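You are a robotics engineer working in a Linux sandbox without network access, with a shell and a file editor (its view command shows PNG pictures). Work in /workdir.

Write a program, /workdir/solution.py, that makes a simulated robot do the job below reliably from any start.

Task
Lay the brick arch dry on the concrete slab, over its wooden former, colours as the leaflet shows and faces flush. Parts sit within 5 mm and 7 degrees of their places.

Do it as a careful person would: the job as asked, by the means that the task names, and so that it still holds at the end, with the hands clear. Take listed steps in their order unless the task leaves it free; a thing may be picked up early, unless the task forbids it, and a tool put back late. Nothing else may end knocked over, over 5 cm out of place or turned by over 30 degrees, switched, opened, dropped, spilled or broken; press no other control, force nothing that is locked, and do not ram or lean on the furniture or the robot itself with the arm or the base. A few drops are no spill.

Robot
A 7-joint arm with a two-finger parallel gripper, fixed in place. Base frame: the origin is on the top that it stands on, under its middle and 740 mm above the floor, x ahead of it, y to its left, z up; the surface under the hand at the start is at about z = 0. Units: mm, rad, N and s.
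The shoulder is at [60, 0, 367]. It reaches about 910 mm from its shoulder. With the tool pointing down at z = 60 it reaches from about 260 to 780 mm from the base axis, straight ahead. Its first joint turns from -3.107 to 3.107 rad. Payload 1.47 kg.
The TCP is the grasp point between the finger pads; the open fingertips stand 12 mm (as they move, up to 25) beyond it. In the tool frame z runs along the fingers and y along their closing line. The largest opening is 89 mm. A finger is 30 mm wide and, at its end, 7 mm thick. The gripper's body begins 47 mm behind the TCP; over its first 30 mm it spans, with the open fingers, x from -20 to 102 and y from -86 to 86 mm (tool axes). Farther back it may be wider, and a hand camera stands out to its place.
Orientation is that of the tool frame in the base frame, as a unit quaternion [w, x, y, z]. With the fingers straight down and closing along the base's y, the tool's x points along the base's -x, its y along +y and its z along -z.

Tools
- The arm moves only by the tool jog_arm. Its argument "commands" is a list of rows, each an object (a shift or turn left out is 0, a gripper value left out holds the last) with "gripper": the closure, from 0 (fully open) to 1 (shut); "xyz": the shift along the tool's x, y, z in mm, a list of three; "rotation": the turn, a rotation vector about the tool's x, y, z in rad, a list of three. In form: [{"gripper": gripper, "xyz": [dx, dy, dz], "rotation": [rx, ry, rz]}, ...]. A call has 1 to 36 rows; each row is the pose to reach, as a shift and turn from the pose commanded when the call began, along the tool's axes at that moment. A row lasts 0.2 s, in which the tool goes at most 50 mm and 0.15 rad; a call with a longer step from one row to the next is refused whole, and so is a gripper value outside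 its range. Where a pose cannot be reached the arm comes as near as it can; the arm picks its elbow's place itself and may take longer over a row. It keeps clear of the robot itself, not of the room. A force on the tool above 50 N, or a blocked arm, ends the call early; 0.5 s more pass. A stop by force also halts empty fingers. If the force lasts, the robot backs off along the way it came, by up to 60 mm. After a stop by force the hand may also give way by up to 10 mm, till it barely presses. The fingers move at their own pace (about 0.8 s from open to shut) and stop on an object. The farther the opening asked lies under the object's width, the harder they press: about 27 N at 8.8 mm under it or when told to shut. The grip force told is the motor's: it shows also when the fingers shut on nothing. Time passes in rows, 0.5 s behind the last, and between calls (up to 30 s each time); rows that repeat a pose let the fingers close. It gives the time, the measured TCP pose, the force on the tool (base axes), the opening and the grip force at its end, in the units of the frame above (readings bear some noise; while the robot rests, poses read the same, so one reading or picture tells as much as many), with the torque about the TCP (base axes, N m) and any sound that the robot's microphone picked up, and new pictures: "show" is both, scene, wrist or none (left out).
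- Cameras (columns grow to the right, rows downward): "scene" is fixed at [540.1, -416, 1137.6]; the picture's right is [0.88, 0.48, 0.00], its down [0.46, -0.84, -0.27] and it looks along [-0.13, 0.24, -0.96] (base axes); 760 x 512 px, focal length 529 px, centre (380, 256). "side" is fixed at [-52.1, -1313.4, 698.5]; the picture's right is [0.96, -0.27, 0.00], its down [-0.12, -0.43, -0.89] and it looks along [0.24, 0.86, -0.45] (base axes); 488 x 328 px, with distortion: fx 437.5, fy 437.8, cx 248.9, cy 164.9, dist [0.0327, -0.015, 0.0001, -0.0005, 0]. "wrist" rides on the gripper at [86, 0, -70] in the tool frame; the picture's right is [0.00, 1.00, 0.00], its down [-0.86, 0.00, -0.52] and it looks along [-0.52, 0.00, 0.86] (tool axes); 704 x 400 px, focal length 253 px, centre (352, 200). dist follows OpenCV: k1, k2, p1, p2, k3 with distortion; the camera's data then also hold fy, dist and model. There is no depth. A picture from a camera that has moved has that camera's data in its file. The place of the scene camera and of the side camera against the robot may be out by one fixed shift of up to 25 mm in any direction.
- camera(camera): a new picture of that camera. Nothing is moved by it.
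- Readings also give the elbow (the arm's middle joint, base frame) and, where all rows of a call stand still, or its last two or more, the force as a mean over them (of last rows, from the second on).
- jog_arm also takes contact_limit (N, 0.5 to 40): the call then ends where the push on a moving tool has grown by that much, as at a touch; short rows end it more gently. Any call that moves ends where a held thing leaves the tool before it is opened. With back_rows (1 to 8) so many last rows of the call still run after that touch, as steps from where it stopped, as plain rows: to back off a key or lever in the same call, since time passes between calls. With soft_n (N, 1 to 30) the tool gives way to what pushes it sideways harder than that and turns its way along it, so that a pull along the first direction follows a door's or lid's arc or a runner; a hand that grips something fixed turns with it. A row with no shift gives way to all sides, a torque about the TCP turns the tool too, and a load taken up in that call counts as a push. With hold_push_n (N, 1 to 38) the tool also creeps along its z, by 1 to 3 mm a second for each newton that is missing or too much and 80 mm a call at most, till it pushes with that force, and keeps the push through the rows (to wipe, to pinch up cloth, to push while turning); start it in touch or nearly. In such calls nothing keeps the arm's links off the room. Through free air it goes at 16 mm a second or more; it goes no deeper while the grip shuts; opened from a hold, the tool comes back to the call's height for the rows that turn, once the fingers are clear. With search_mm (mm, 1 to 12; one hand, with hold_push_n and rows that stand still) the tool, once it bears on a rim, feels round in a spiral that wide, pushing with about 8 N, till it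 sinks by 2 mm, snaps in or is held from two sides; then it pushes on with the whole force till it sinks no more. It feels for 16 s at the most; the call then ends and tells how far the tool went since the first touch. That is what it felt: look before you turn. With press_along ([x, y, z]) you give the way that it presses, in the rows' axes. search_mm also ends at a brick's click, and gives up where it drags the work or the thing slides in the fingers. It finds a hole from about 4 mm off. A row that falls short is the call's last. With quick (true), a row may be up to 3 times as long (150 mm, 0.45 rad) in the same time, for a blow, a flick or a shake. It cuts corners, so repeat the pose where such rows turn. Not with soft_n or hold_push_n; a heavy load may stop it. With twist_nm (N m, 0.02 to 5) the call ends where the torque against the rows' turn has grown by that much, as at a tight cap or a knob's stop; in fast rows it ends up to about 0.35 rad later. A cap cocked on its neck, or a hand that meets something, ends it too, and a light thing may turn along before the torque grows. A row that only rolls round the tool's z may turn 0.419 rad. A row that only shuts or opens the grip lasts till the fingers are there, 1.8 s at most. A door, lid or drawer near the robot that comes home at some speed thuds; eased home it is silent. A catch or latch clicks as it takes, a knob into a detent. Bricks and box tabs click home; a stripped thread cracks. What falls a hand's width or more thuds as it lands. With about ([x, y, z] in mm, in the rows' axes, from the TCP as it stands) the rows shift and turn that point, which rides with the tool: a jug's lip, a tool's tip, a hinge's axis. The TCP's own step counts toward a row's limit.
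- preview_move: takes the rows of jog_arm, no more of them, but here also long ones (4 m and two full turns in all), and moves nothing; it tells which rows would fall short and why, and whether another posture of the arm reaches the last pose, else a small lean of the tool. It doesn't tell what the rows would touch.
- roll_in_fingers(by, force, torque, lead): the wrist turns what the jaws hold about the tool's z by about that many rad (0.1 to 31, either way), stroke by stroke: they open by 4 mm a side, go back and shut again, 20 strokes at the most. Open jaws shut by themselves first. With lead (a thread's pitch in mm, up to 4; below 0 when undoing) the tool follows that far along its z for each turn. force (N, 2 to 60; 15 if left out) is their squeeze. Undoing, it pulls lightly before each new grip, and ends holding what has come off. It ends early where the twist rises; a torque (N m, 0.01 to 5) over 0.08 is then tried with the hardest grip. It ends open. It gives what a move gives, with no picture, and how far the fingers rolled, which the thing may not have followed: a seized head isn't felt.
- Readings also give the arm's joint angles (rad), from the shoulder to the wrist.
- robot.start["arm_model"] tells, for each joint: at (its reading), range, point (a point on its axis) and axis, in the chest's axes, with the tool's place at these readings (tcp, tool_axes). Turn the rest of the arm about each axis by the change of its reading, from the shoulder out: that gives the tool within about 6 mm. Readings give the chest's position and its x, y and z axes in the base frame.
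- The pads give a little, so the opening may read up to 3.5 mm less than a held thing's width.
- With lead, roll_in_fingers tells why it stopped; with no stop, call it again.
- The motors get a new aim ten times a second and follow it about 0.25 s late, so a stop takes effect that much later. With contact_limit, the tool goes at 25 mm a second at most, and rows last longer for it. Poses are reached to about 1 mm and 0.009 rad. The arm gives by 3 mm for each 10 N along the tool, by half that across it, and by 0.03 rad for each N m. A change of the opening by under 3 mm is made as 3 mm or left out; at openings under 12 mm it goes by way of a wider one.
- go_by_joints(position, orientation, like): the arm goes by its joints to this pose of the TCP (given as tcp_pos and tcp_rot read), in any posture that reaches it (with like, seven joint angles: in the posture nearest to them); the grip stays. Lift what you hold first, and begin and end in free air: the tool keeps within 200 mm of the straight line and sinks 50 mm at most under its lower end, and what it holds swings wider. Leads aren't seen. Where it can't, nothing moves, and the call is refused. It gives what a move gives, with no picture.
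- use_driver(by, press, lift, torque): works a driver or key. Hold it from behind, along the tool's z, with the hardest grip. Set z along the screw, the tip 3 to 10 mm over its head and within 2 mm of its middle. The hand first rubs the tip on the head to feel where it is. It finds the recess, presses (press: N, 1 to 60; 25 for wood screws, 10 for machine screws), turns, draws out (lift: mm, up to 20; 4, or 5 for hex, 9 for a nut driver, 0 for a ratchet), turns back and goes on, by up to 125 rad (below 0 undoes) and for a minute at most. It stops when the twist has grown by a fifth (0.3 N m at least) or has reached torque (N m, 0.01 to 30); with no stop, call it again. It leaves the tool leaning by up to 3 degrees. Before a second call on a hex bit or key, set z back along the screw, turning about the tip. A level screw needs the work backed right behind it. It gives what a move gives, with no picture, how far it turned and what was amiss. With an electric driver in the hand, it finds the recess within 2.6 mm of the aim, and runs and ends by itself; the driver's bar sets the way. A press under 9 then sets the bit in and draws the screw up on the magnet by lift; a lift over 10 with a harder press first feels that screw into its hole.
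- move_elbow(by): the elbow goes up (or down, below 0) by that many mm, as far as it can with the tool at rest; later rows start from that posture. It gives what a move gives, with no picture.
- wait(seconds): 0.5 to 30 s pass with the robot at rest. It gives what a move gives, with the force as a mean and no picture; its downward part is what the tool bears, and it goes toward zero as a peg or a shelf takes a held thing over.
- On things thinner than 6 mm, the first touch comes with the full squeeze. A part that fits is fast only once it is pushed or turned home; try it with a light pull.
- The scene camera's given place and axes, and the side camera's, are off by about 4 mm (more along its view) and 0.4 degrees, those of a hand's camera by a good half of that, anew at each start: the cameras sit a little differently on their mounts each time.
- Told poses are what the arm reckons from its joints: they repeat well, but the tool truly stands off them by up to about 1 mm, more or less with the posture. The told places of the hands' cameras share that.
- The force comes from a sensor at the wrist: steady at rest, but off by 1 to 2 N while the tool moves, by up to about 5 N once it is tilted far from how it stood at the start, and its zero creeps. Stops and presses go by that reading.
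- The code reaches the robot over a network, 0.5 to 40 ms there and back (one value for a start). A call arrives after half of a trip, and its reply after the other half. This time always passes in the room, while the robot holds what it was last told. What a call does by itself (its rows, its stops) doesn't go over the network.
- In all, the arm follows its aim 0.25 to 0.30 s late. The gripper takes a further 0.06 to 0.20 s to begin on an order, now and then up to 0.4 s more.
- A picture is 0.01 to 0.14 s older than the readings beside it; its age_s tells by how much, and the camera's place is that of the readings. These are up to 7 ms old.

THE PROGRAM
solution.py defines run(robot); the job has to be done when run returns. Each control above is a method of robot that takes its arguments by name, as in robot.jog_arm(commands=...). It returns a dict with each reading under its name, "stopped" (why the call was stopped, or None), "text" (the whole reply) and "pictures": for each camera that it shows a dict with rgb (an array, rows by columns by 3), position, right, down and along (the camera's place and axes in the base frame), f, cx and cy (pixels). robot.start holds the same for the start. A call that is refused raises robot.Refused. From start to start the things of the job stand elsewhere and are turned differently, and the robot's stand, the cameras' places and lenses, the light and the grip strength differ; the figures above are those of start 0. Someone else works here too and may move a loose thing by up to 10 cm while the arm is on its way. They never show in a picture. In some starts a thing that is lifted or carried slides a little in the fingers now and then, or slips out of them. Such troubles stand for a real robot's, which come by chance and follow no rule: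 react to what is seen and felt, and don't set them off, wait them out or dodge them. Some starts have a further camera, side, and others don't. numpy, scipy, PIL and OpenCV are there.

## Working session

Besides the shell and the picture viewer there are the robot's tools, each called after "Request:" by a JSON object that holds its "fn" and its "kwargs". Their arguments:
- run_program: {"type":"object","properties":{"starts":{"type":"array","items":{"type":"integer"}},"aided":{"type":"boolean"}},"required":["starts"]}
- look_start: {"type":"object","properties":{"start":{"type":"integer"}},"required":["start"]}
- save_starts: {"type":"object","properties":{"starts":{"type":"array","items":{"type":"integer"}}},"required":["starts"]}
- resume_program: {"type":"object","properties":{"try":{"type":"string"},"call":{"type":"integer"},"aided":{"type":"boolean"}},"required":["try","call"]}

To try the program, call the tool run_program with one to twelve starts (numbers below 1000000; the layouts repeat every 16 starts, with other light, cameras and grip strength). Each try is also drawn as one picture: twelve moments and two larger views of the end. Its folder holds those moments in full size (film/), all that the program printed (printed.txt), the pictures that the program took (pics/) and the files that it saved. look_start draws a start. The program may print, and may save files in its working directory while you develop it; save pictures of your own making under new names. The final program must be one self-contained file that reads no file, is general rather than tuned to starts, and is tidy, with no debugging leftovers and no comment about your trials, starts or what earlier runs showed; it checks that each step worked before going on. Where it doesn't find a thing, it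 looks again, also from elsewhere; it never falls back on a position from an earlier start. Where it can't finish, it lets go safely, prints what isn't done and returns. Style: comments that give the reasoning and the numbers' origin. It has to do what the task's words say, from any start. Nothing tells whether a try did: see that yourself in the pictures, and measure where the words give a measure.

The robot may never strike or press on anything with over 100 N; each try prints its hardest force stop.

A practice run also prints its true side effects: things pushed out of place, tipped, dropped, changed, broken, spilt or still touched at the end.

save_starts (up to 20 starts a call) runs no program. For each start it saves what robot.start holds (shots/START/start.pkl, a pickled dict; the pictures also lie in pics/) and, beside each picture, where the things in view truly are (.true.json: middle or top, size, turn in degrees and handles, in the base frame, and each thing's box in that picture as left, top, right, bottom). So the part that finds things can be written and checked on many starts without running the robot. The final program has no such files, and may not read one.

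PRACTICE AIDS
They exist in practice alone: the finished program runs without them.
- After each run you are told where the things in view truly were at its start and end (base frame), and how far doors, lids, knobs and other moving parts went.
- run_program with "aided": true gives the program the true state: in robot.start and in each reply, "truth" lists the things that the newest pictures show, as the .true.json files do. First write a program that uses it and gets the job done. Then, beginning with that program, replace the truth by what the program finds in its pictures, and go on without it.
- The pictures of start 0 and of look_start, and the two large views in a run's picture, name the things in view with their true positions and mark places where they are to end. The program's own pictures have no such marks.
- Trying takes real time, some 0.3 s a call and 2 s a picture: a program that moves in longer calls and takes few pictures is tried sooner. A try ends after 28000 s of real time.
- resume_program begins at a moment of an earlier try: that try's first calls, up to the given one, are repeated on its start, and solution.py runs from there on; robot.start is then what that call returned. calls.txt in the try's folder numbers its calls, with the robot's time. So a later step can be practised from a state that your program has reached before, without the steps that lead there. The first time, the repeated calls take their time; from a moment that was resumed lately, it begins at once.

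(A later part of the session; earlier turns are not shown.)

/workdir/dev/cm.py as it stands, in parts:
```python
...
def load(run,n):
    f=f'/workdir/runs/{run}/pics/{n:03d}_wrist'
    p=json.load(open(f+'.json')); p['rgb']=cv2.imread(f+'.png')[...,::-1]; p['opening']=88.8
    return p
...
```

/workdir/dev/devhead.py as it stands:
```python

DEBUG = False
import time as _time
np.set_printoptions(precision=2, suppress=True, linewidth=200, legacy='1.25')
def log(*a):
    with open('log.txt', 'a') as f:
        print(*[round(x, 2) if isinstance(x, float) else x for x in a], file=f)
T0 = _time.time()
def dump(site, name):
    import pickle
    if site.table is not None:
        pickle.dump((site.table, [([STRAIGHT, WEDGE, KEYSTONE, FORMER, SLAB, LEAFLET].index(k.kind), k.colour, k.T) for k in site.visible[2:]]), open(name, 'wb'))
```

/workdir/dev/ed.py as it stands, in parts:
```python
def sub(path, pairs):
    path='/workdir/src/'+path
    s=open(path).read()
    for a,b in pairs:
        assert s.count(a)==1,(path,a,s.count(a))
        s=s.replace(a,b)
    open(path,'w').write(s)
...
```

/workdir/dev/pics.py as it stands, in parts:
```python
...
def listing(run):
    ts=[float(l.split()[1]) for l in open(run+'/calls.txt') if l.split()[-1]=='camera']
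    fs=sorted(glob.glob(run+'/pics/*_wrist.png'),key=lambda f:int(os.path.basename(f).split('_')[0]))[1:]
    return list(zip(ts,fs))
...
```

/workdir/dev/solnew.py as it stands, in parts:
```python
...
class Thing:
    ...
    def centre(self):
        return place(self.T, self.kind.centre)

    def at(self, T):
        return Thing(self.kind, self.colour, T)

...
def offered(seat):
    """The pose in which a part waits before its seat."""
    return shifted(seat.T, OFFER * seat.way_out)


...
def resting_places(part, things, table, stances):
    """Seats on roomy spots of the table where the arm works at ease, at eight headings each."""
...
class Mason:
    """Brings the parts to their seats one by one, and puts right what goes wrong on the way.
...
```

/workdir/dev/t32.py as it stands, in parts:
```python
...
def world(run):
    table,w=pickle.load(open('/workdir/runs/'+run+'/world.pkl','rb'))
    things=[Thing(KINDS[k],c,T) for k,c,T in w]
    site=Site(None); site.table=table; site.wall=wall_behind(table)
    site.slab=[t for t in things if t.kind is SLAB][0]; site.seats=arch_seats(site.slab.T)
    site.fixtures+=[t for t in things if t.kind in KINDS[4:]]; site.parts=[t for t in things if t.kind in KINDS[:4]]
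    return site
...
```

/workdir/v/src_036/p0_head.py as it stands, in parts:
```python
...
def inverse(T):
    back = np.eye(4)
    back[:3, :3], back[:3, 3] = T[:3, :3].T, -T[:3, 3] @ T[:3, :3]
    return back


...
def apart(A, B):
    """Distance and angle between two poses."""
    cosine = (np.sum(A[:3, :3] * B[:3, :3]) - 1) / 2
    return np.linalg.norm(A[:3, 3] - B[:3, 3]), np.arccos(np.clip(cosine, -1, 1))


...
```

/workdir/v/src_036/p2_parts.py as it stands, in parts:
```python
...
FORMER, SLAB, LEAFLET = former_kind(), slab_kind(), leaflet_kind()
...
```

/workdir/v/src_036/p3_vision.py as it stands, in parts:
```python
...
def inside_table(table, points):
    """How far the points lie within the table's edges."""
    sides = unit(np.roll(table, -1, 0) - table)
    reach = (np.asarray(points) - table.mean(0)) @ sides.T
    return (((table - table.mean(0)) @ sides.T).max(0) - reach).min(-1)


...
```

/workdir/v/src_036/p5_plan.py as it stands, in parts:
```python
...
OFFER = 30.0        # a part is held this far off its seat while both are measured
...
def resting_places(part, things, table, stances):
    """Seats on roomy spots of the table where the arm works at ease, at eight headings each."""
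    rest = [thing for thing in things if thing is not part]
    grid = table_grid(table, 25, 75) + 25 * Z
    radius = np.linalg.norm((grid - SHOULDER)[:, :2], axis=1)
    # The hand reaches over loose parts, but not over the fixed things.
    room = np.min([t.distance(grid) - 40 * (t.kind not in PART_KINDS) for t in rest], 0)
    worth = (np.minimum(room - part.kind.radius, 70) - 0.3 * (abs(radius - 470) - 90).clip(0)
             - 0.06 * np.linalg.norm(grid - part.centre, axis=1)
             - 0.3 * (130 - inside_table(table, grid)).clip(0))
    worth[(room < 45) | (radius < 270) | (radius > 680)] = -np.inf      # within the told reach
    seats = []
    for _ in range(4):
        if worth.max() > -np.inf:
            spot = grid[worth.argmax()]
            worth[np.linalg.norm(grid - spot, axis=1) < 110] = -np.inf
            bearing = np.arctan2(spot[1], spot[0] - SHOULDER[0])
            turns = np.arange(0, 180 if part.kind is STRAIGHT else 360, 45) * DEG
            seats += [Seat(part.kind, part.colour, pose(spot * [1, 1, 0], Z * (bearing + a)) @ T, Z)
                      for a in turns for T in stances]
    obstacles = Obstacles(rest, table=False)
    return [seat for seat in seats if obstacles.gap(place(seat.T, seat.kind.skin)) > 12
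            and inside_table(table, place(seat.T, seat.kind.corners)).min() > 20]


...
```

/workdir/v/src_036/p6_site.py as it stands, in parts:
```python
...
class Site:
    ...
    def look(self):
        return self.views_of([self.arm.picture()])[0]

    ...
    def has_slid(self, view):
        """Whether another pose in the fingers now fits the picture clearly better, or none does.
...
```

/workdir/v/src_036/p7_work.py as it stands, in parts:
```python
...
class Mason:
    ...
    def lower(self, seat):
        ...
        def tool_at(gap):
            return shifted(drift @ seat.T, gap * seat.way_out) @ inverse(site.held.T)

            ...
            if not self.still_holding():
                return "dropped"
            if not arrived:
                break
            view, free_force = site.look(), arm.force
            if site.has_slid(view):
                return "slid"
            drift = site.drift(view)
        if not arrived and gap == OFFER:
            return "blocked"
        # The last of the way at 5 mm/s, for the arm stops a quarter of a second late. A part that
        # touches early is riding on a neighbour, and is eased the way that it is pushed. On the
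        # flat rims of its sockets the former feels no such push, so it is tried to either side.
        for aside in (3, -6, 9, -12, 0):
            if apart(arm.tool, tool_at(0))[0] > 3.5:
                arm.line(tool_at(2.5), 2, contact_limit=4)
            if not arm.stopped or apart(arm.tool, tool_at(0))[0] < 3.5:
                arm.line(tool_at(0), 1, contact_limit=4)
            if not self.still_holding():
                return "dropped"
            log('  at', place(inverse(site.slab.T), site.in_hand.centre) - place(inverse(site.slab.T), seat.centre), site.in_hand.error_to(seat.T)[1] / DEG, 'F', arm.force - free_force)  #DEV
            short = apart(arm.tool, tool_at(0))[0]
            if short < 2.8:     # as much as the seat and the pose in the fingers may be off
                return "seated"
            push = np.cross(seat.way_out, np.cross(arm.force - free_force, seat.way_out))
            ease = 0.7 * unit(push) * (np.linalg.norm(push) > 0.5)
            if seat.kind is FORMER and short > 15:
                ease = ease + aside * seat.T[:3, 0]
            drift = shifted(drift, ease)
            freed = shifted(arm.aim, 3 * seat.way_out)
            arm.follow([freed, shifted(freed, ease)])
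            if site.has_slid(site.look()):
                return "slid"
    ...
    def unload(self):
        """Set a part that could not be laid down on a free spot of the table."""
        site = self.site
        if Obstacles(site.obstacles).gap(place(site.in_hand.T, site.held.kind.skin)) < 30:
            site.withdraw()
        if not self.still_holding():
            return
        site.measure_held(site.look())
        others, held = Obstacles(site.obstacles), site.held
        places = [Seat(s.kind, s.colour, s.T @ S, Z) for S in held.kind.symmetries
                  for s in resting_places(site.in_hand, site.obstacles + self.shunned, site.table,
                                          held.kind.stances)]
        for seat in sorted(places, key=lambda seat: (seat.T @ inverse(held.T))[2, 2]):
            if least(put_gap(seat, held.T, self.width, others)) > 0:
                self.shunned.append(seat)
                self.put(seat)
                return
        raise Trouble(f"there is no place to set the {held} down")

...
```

```bash
cd /workdir; python3 dev/pics.py 036_start1450 4 0.6 270-345; awk '$2>=305 && $2<=340' runs/036_start1450/calls.txt | tr '\n' ';'; python3 - <<'E'
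import sys,json; sys.path.insert(0,'/workdir/dev')
from pics import listing
for t,f in listing('/workdir/runs/036_start1450'):
    if 270<t<345: d=json.load(open(f[:-4]+'.json')); print(t,d['position'],d['along'])
E
sed -n 400,440p src/p5_plan.py
```

```text
197 306.9 s go_by_joints;198 306.9 s camera;199 308.5 s go_by_joints;200 310.1 s go_by_joints;201 310.1 s camera;202 313.7 s go_by_joints;203 313.7 s camera;204 317.3 s go_by_joints;205 317.3 s camera;206 319.6 s go_by_joints;207 321.1 s go_by_joints;208 323.4 s jog_arm;209 323.4 s camera;210 329.5 s jog_arm;211 331.7 s go_by_joints;212 333.1 s go_by_joints;213 333.1 s camera;214 335.1 s go_by_joints;215 335.2 s camera;216 336.5 s go_by_joints;217 338.6 s jog_arm;218 338.6 s camera;219 340.0 s jog_arm;272.8 [-166.5, -285.1, 330.1] [0.1745, -0.5515, -0.8157]
286.7 [507.6, 14.0, 405.0] [-0.4506, -0.2559, -0.8553]
288.3 [634.7, -119.1, 378.4] [-0.7318, 0.1387, -0.6672]
291.4 [350.5, -55.5, 441.3] [0.0427, -0.0424, -0.9982]
294.5 [559.0, -262.9, 377.1] [-0.5329, 0.5255, -0.6632]
296.4 [415.1, -339.4, 377.6] [-0.1378, 0.7339, -0.6652]
300.9 [281.5, -211.2, 405.4] [0.251, 0.4481, -0.858]
306.9 [432.0, 41.2, 387.9] [-0.2474, -0.4032, -0.881]
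310.1 [265.7, -232.5, 425.5] [0.131, 0.2143, -0.968]
313.7 [508.8, -232.5, 388.1] [-0.4204, 0.2187, -0.8807]
317.3 [367.2, -35.1, 425.3] [-0.0985, -0.2326, -0.9676]
323.4 [241.4, -328.6, 387.3] [0.1855, 0.4338, -0.8817]
333.1 [-167.6, -393.1, 442.9] [0.1926, 0.3337, -0.9229]
335.2 [19.1, -452.8, 444.0] [0.0343, 0.3791, -0.9248]
338.6 [252.3, -412.5, 443.3] [-0.1634, 0.3482, -0.923]
344.3 [431.4, -260.0, 444.3] [-0.3126, 0.2181, -0.9245]
        k = 0
        while all(stops) and k < len(stops) - 1:
            slack = 5 * (stops[k][0] is start)
            if all(is_clear(angles, slack) for angles in joint_steps(stops[k][1], stops[k + 1][1])):
                k += 1
            else:
                lower = min(k, k + 1, key=lambda i: stops[i][0][2, 3])
                stops[lower], k = next(ladders[lower], None), max(lower - 1, 0)
        return (stops[0][0], [angles for _, angles in stops[1:]]) if all(stops) else None

    # The stops lie to one side where they have to, or by 50 mm where that keeps a load lower.
    ring = sorted((pose(turn=Z * angle)[:3, 0] for angle in np.arange(0, 360, 60) * DEG),
                  key=lambda way: way @ (goal - start)[:3, 3])
    asides = [0 * Z] + [far * way for far in (50, 110) for way in ring]
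    return lowest_way(asides[:7 if load else 1]) or lowest_way(asides)
```

View /workdir/v/a.png

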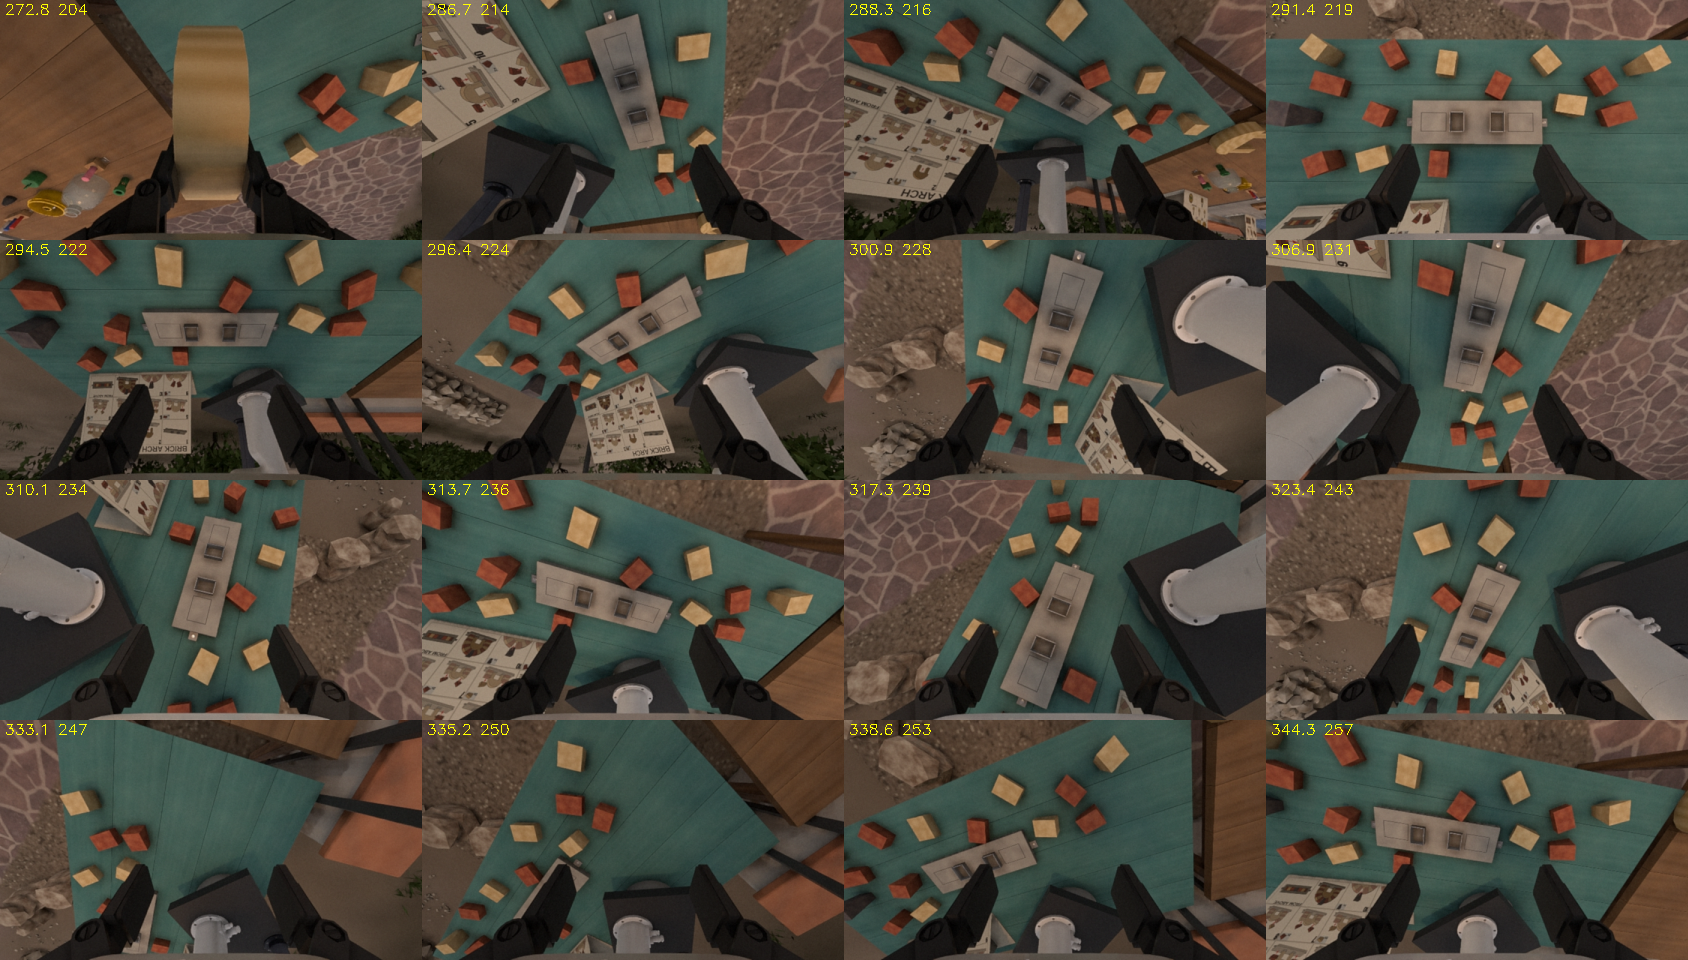

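```bash
cd /workdir; cat dev/ed.py; cat build.sh; cat dev/t44.py; cat > dev/e34.py <<'E'
import sys; sys.path.insert(0,'/workdir/dev'); from ed import *
sub('p7_work','''        if not arrived and gap == OFFER:
            return "blocked"
''','''        if not arrived and gap == OFFER:    # only the former has no neighbours to have shifted
            return "slid" if seat.kind is FORMER and site.has_slid(site.look()) else "blocked"
''')
sub('p7_work','''            short = apart(arm.tool, tool_at(0))[0]
            if short < 2.8:     # as much as the seat and the pose in the fingers may be off
                return "seated"
''','''            # The seat and the pose in the fingers may be off by 2.8 mm. A former that hangs askew
            # stops sooner; at 8 mm both its feet are in their sockets, and it rights itself there.
            short = apart(arm.tool, tool_at(0))[0]
            if short < (8 if seat.kind is FORMER else 2.8):
                return "seated"
''')
sub('p7_work','''        for seat in sorted(places, key=lambda seat: (seat.T @ inverse(held.T))[2, 2]):
''','''        # The most upright hand first; among equals, the order of the spots' worth stays.
        for seat in sorted(places, key=lambda seat: round((seat.T @ inverse(held.T))[2, 2], 3)):
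''')
sub('p5_plan','''    worth = (np.minimum(room - part.kind.radius, 70) - 0.3 * (abs(radius - 470) - 90).clip(0)
             - 0.06 * np.linalg.norm(grid - part.centre, axis=1)
             - 0.3 * (130 - inside_table(table, grid)).clip(0))
''','''    # 115 mm take a brick with the open hand, or the former; the larger part tumbles the farther.
    worth = (np.minimum(room, 115) - 0.3 * (abs(radius - 470) - 90).clip(0)
             - 0.06 * np.linalg.norm(grid - part.centre, axis=1)
             - 0.3 * (85 + part.kind.radius - inside_table(table, grid)).clip(0))
''')
E
```

```text
def sub(path, pairs):
    path='/workdir/src/'+path
    s=open(path).read()
    for a,b in pairs:
        assert s.count(a)==1,(path,a,s.count(a))
        s=s.replace(a,b)
    open(path,'w').write(s)
def between(path,a,b,new):
    path='/workdir/src/'+path
    s=open(path).read(); i=s.index(a); j=s.index(b,i) if b else len(s)
    open(path,'w').write(s[:i]+new+s[j:])
#!/bin/bash
# build.sh [final] [extra files]: concatenates the parts into solution.py
cd /workdir
if [ "$1" = final ]; then cat src/p*.py | grep -v '#DEV' > solution.py
else cat src/p0_head.py dev/devhead.py $(ls src/p*.py | tail -n +2) "$@" > solution.py; fi
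python3 -m py_compile solution.py && wc -l solution.py
import sys; sys.path.insert(0,'/workdir/dev'); from t43 import *
for k in range(int(sys.argv[2]),16,2):
    t=time.time(); out=play(world(RUNS[k]),40); print(k,len(out),[o for o in out if ' ' in o],round(time.time()-t),flush=True)
```

```bash
cd /workdir; sed -i "s/^import sys; sys.path.insert(0,'\/workdir\/dev'); from ed import \*/import sys; sys.path.insert(0,'\/workdir\/dev'); import ed\ndef sub(f,a,b): ed.sub(f+'.py',[(a,b)])/" dev/e34.py; cp dev/solnew.py dev/solold.py; python3 dev/e34.py && ./build.sh && cp solution.py dev/solnew.py; cp v/final_036.py solution.py
cat > dev/t50.py <<'E'
# where is the former parked, when it cannot be laid?
import sys; sys.path.insert(0,'/workdir/dev'); from t32 import *
for k in range(16):
    site=world(RUNS[k]); m=Mason(None,site)
    part=[p for p in site.parts if p.kind is FORMER][0]; site.parts.remove(part)
    here=part.at(offered(site.seats[0])); pl=resting_places(here,site.obstacles,site.table,FORMER.stances[:1])
    spots=[]; [spots.append(tuple(s.centre[:2].round())) for s in pl if tuple(s.centre[:2].round()) not in spots]
    print(k,[(int(x),int(y),int(inside_table(site.table,np.array([x,y,0.]))),sum(tuple(s.centre[:2].round())==(x,y) for s in pl)) for x,y in spots])
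E
python3 dev/t50.py solold; echo; python3 dev/t50.py solnew
```

```text
2326 solution.py
0 [(-226, -292, 91, 2), (-1, -492, 109, 8), (74, -392, 226, 6), (-101, -267, 197, 8)]
1 [(106, -389, 174, 8), (356, -464, 99, 4), (231, -464, 99, 4), (156, -289, 274, 8)]
2 [(175, -391, 124, 8), (350, -416, 99, 4), (75, -341, 174, 8)]
3 [(-44, -363, 81, 4), (56, -463, 81, 2), (256, 262, 148, 8)]
4 [(37, -426, 85, 2), (-63, -301, 103, 4), (137, -501, 103, 6)]
5 [(-158, -378, 88, 4), (17, -553, 87, 2), (-58, -328, 194, 8), (-208, -278, 124, 8)]
6 [(106, -414, 149, 8), (231, -464, 99, 4), (356, -464, 99, 4), (56, -314, 199, 8)]
7 [(206, -362, 99, 4), (81, -362, 99, 6), (456, -362, 99, 4), (331, -362, 99, 4)]
8 [(306, -362, 99, 4), (131, -362, 99, 4), (381, -262, 176, 8)]
9 [(456, -433, 95, 4), (56, -408, 149, 8), (356, -333, 195, 8), (331, -458, 99, 4)]
10 [(-135, -373, 103, 4), (-35, -498, 85, 2), (-35, -323, 209, 8), (-235, -298, 85, 2)]
11 [(231, -362, 99, 4), (106, -362, 99, 4), (356, -362, 99, 4)]
12 [(106, -458, 99, 4), (56, -358, 199, 8), (231, -458, 99, 4), (356, -458, 99, 4)]
13 [(-68, -305, 104, 4), (207, -355, 159, 2), (357, -280, 106, 2)]
14 [(81, -362, 99, 6), (356, -237, 195, 8), (206, -362, 99, 4), (331, -362, 99, 4)]
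15 [(-33, -501, 88, 4), (-208, -326, 89, 2), (167, -501, 87, 4)]

0 [(74, -392, 226, 6), (-201, -292, 109, 8), (-1, -492, 109, 8), (-76, -267, 215, 6)]
1 [(181, -364, 199, 8), (56, -364, 199, 8), (381, -389, 174, 8), (281, -439, 124, 8)]
2 [(250, -316, 199, 8), (350, -366, 149, 8), (125, -316, 199, 8), (25, -366, 149, 8)]
3 [(56, -388, 134, 8), (106, -488, 98, 4), (6, -288, 169, 8), (281, 237, 183, 6)]
4 [(62, -426, 103, 6), (-38, -351, 85, 4)]
5 [(-58, -303, 212, 8), (67, -503, 158, 8), (-183, -303, 124, 8), (-83, -428, 105, 4)]
6 [(206, -364, 199, 8), (81, -364, 199, 8), (306, -414, 149, 8), (156, -464, 99, 4)]
7 [(281, -287, 174, 8), (156, -287, 174, 8), (381, -362, 99, 6), (31, -287, 174, 8)]
8 [(356, -262, 199, 8), (256, -312, 149, 8), (456, -312, 101, 6), (131, -287, 174, 8)]
9 [(356, -308, 195, 8), (56, -358, 199, 8), (406, -408, 145, 8), (306, -458, 99, 4)]
10 [(-35, -323, 209, 8), (15, -473, 138, 8), (-160, -298, 138, 8), (-85, -423, 103, 4)]
11 [(306, -312, 149, 8), (181, -287, 174, 8), (406, -362, 99, 6), (56, -287, 174, 8)]
12 [(81, -358, 199, 8), (181, -408, 149, 8), (31, -458, 99, 6)]
13 [(-43, -330, 104, 4), (207, -355, 159, 2), (607, 270, 320, 2), (257, -255, 194, 4)]
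14 [(356, -237, 195, 8), (256, 613, 262, 8), (181, -362, 99, 4), (56, -287, 174, 8)]
15 [(-8, -451, 141, 8), (67, -551, 123, 8), (-208, -301, 107, 8), (167, -501, 87, 4)]
```

```bash
cd /workdir; (python3 dev/t44.py solnew 0 > v/t44a.txt 2>&1 &  python3 dev/t44.py solnew 1 > v/t44b.txt 2>&1; wait); cat v/t44a.txt v/t44b.txt | cut -c1-250; cat dev/inject.py | head -60
```

```text
0 16 ['1:1.6 w50 10/10'] 23
2 17 ['12 ASIDE:1.5'] 25
4 18 ['0:2.0 w44 70/0', '2 ASIDE:1.9 w57 20/20', '6:1.9 w50 10/10', '14 ASIDE:1.6 w66 10/10 9s'] 32
6 16 [] 18
8 19 ['0 ASIDE:1.1', '0 ASIDE:3.2 SKEW-16 w50 40/40', '14 ASIDE:2.2 w52 40/40'] 31
10 17 ['14 ASIDE:1.4'] 21
12 17 ['12 ASIDE:0.4'] 17
14 18 ['4 ASIDE:1.8 w68 0/0', '6 ASIDE:2.1 w68 0/0'] 32
1 16 [] 22
3 18 ['6 ASIDE:1.5', '15 ASIDE:0.8'] 36
5 18 ['11:1.9 w50 30/10', '12 ASIDE:1.9 w53 20/20', '14 ASIDE:1.7 w53 20/20'] 38
7 20 ['0 ASIDE:0.9', '0 ASIDE:1.8 SKEW-8 w68 0/0', '0 ASIDE:2.3 SKEW-8 w57 20/20', '6 ASIDE:0.3'] 32
9 16 [] 14
11 17 ['15 ASIDE:0.9'] 27
13 18 ['0 ASIDE:0.8', '6 ASIDE:3.1 SKEW8 w68 30/30'] 31
15 17 ['14 ASIDE:1.2'] 20


# practice only: lets go of the held part now and then, to exercise the recovery
_run = run
def run(robot):
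    rng = np.random.default_rng(int(robot.start["pictures"]["wrist"]["rgb"].sum()))
    sites = []; init = Site.__init__
    def remember(self, arm): init(self, arm); sites.append(self)
    Site.__init__ = remember
    def hooked(name, p):
        plain = getattr(Arm, name)
        def method(arm, *a, **k):
            ok = plain(arm, *a, **k)
            site = sites[0]
            if site.held and arm.opening > arm.wanted + 5 and rng.random() < p and Obstacles(site.obstacles).hand_gap(arm.tool, arm.opening + 14) > 2:
                log('  INJECT', name, site.in_hand.centre); w = arm.wanted; arm.grip(min(w + 28, 88.8)); arm.grip(w)
            return ok
        setattr(Arm, name, method)
    hooked('swing', 0.09)
    _run(robot)
```

```bash
cd /workdir; ./build.sh
```

```text
2326 solution.py
```

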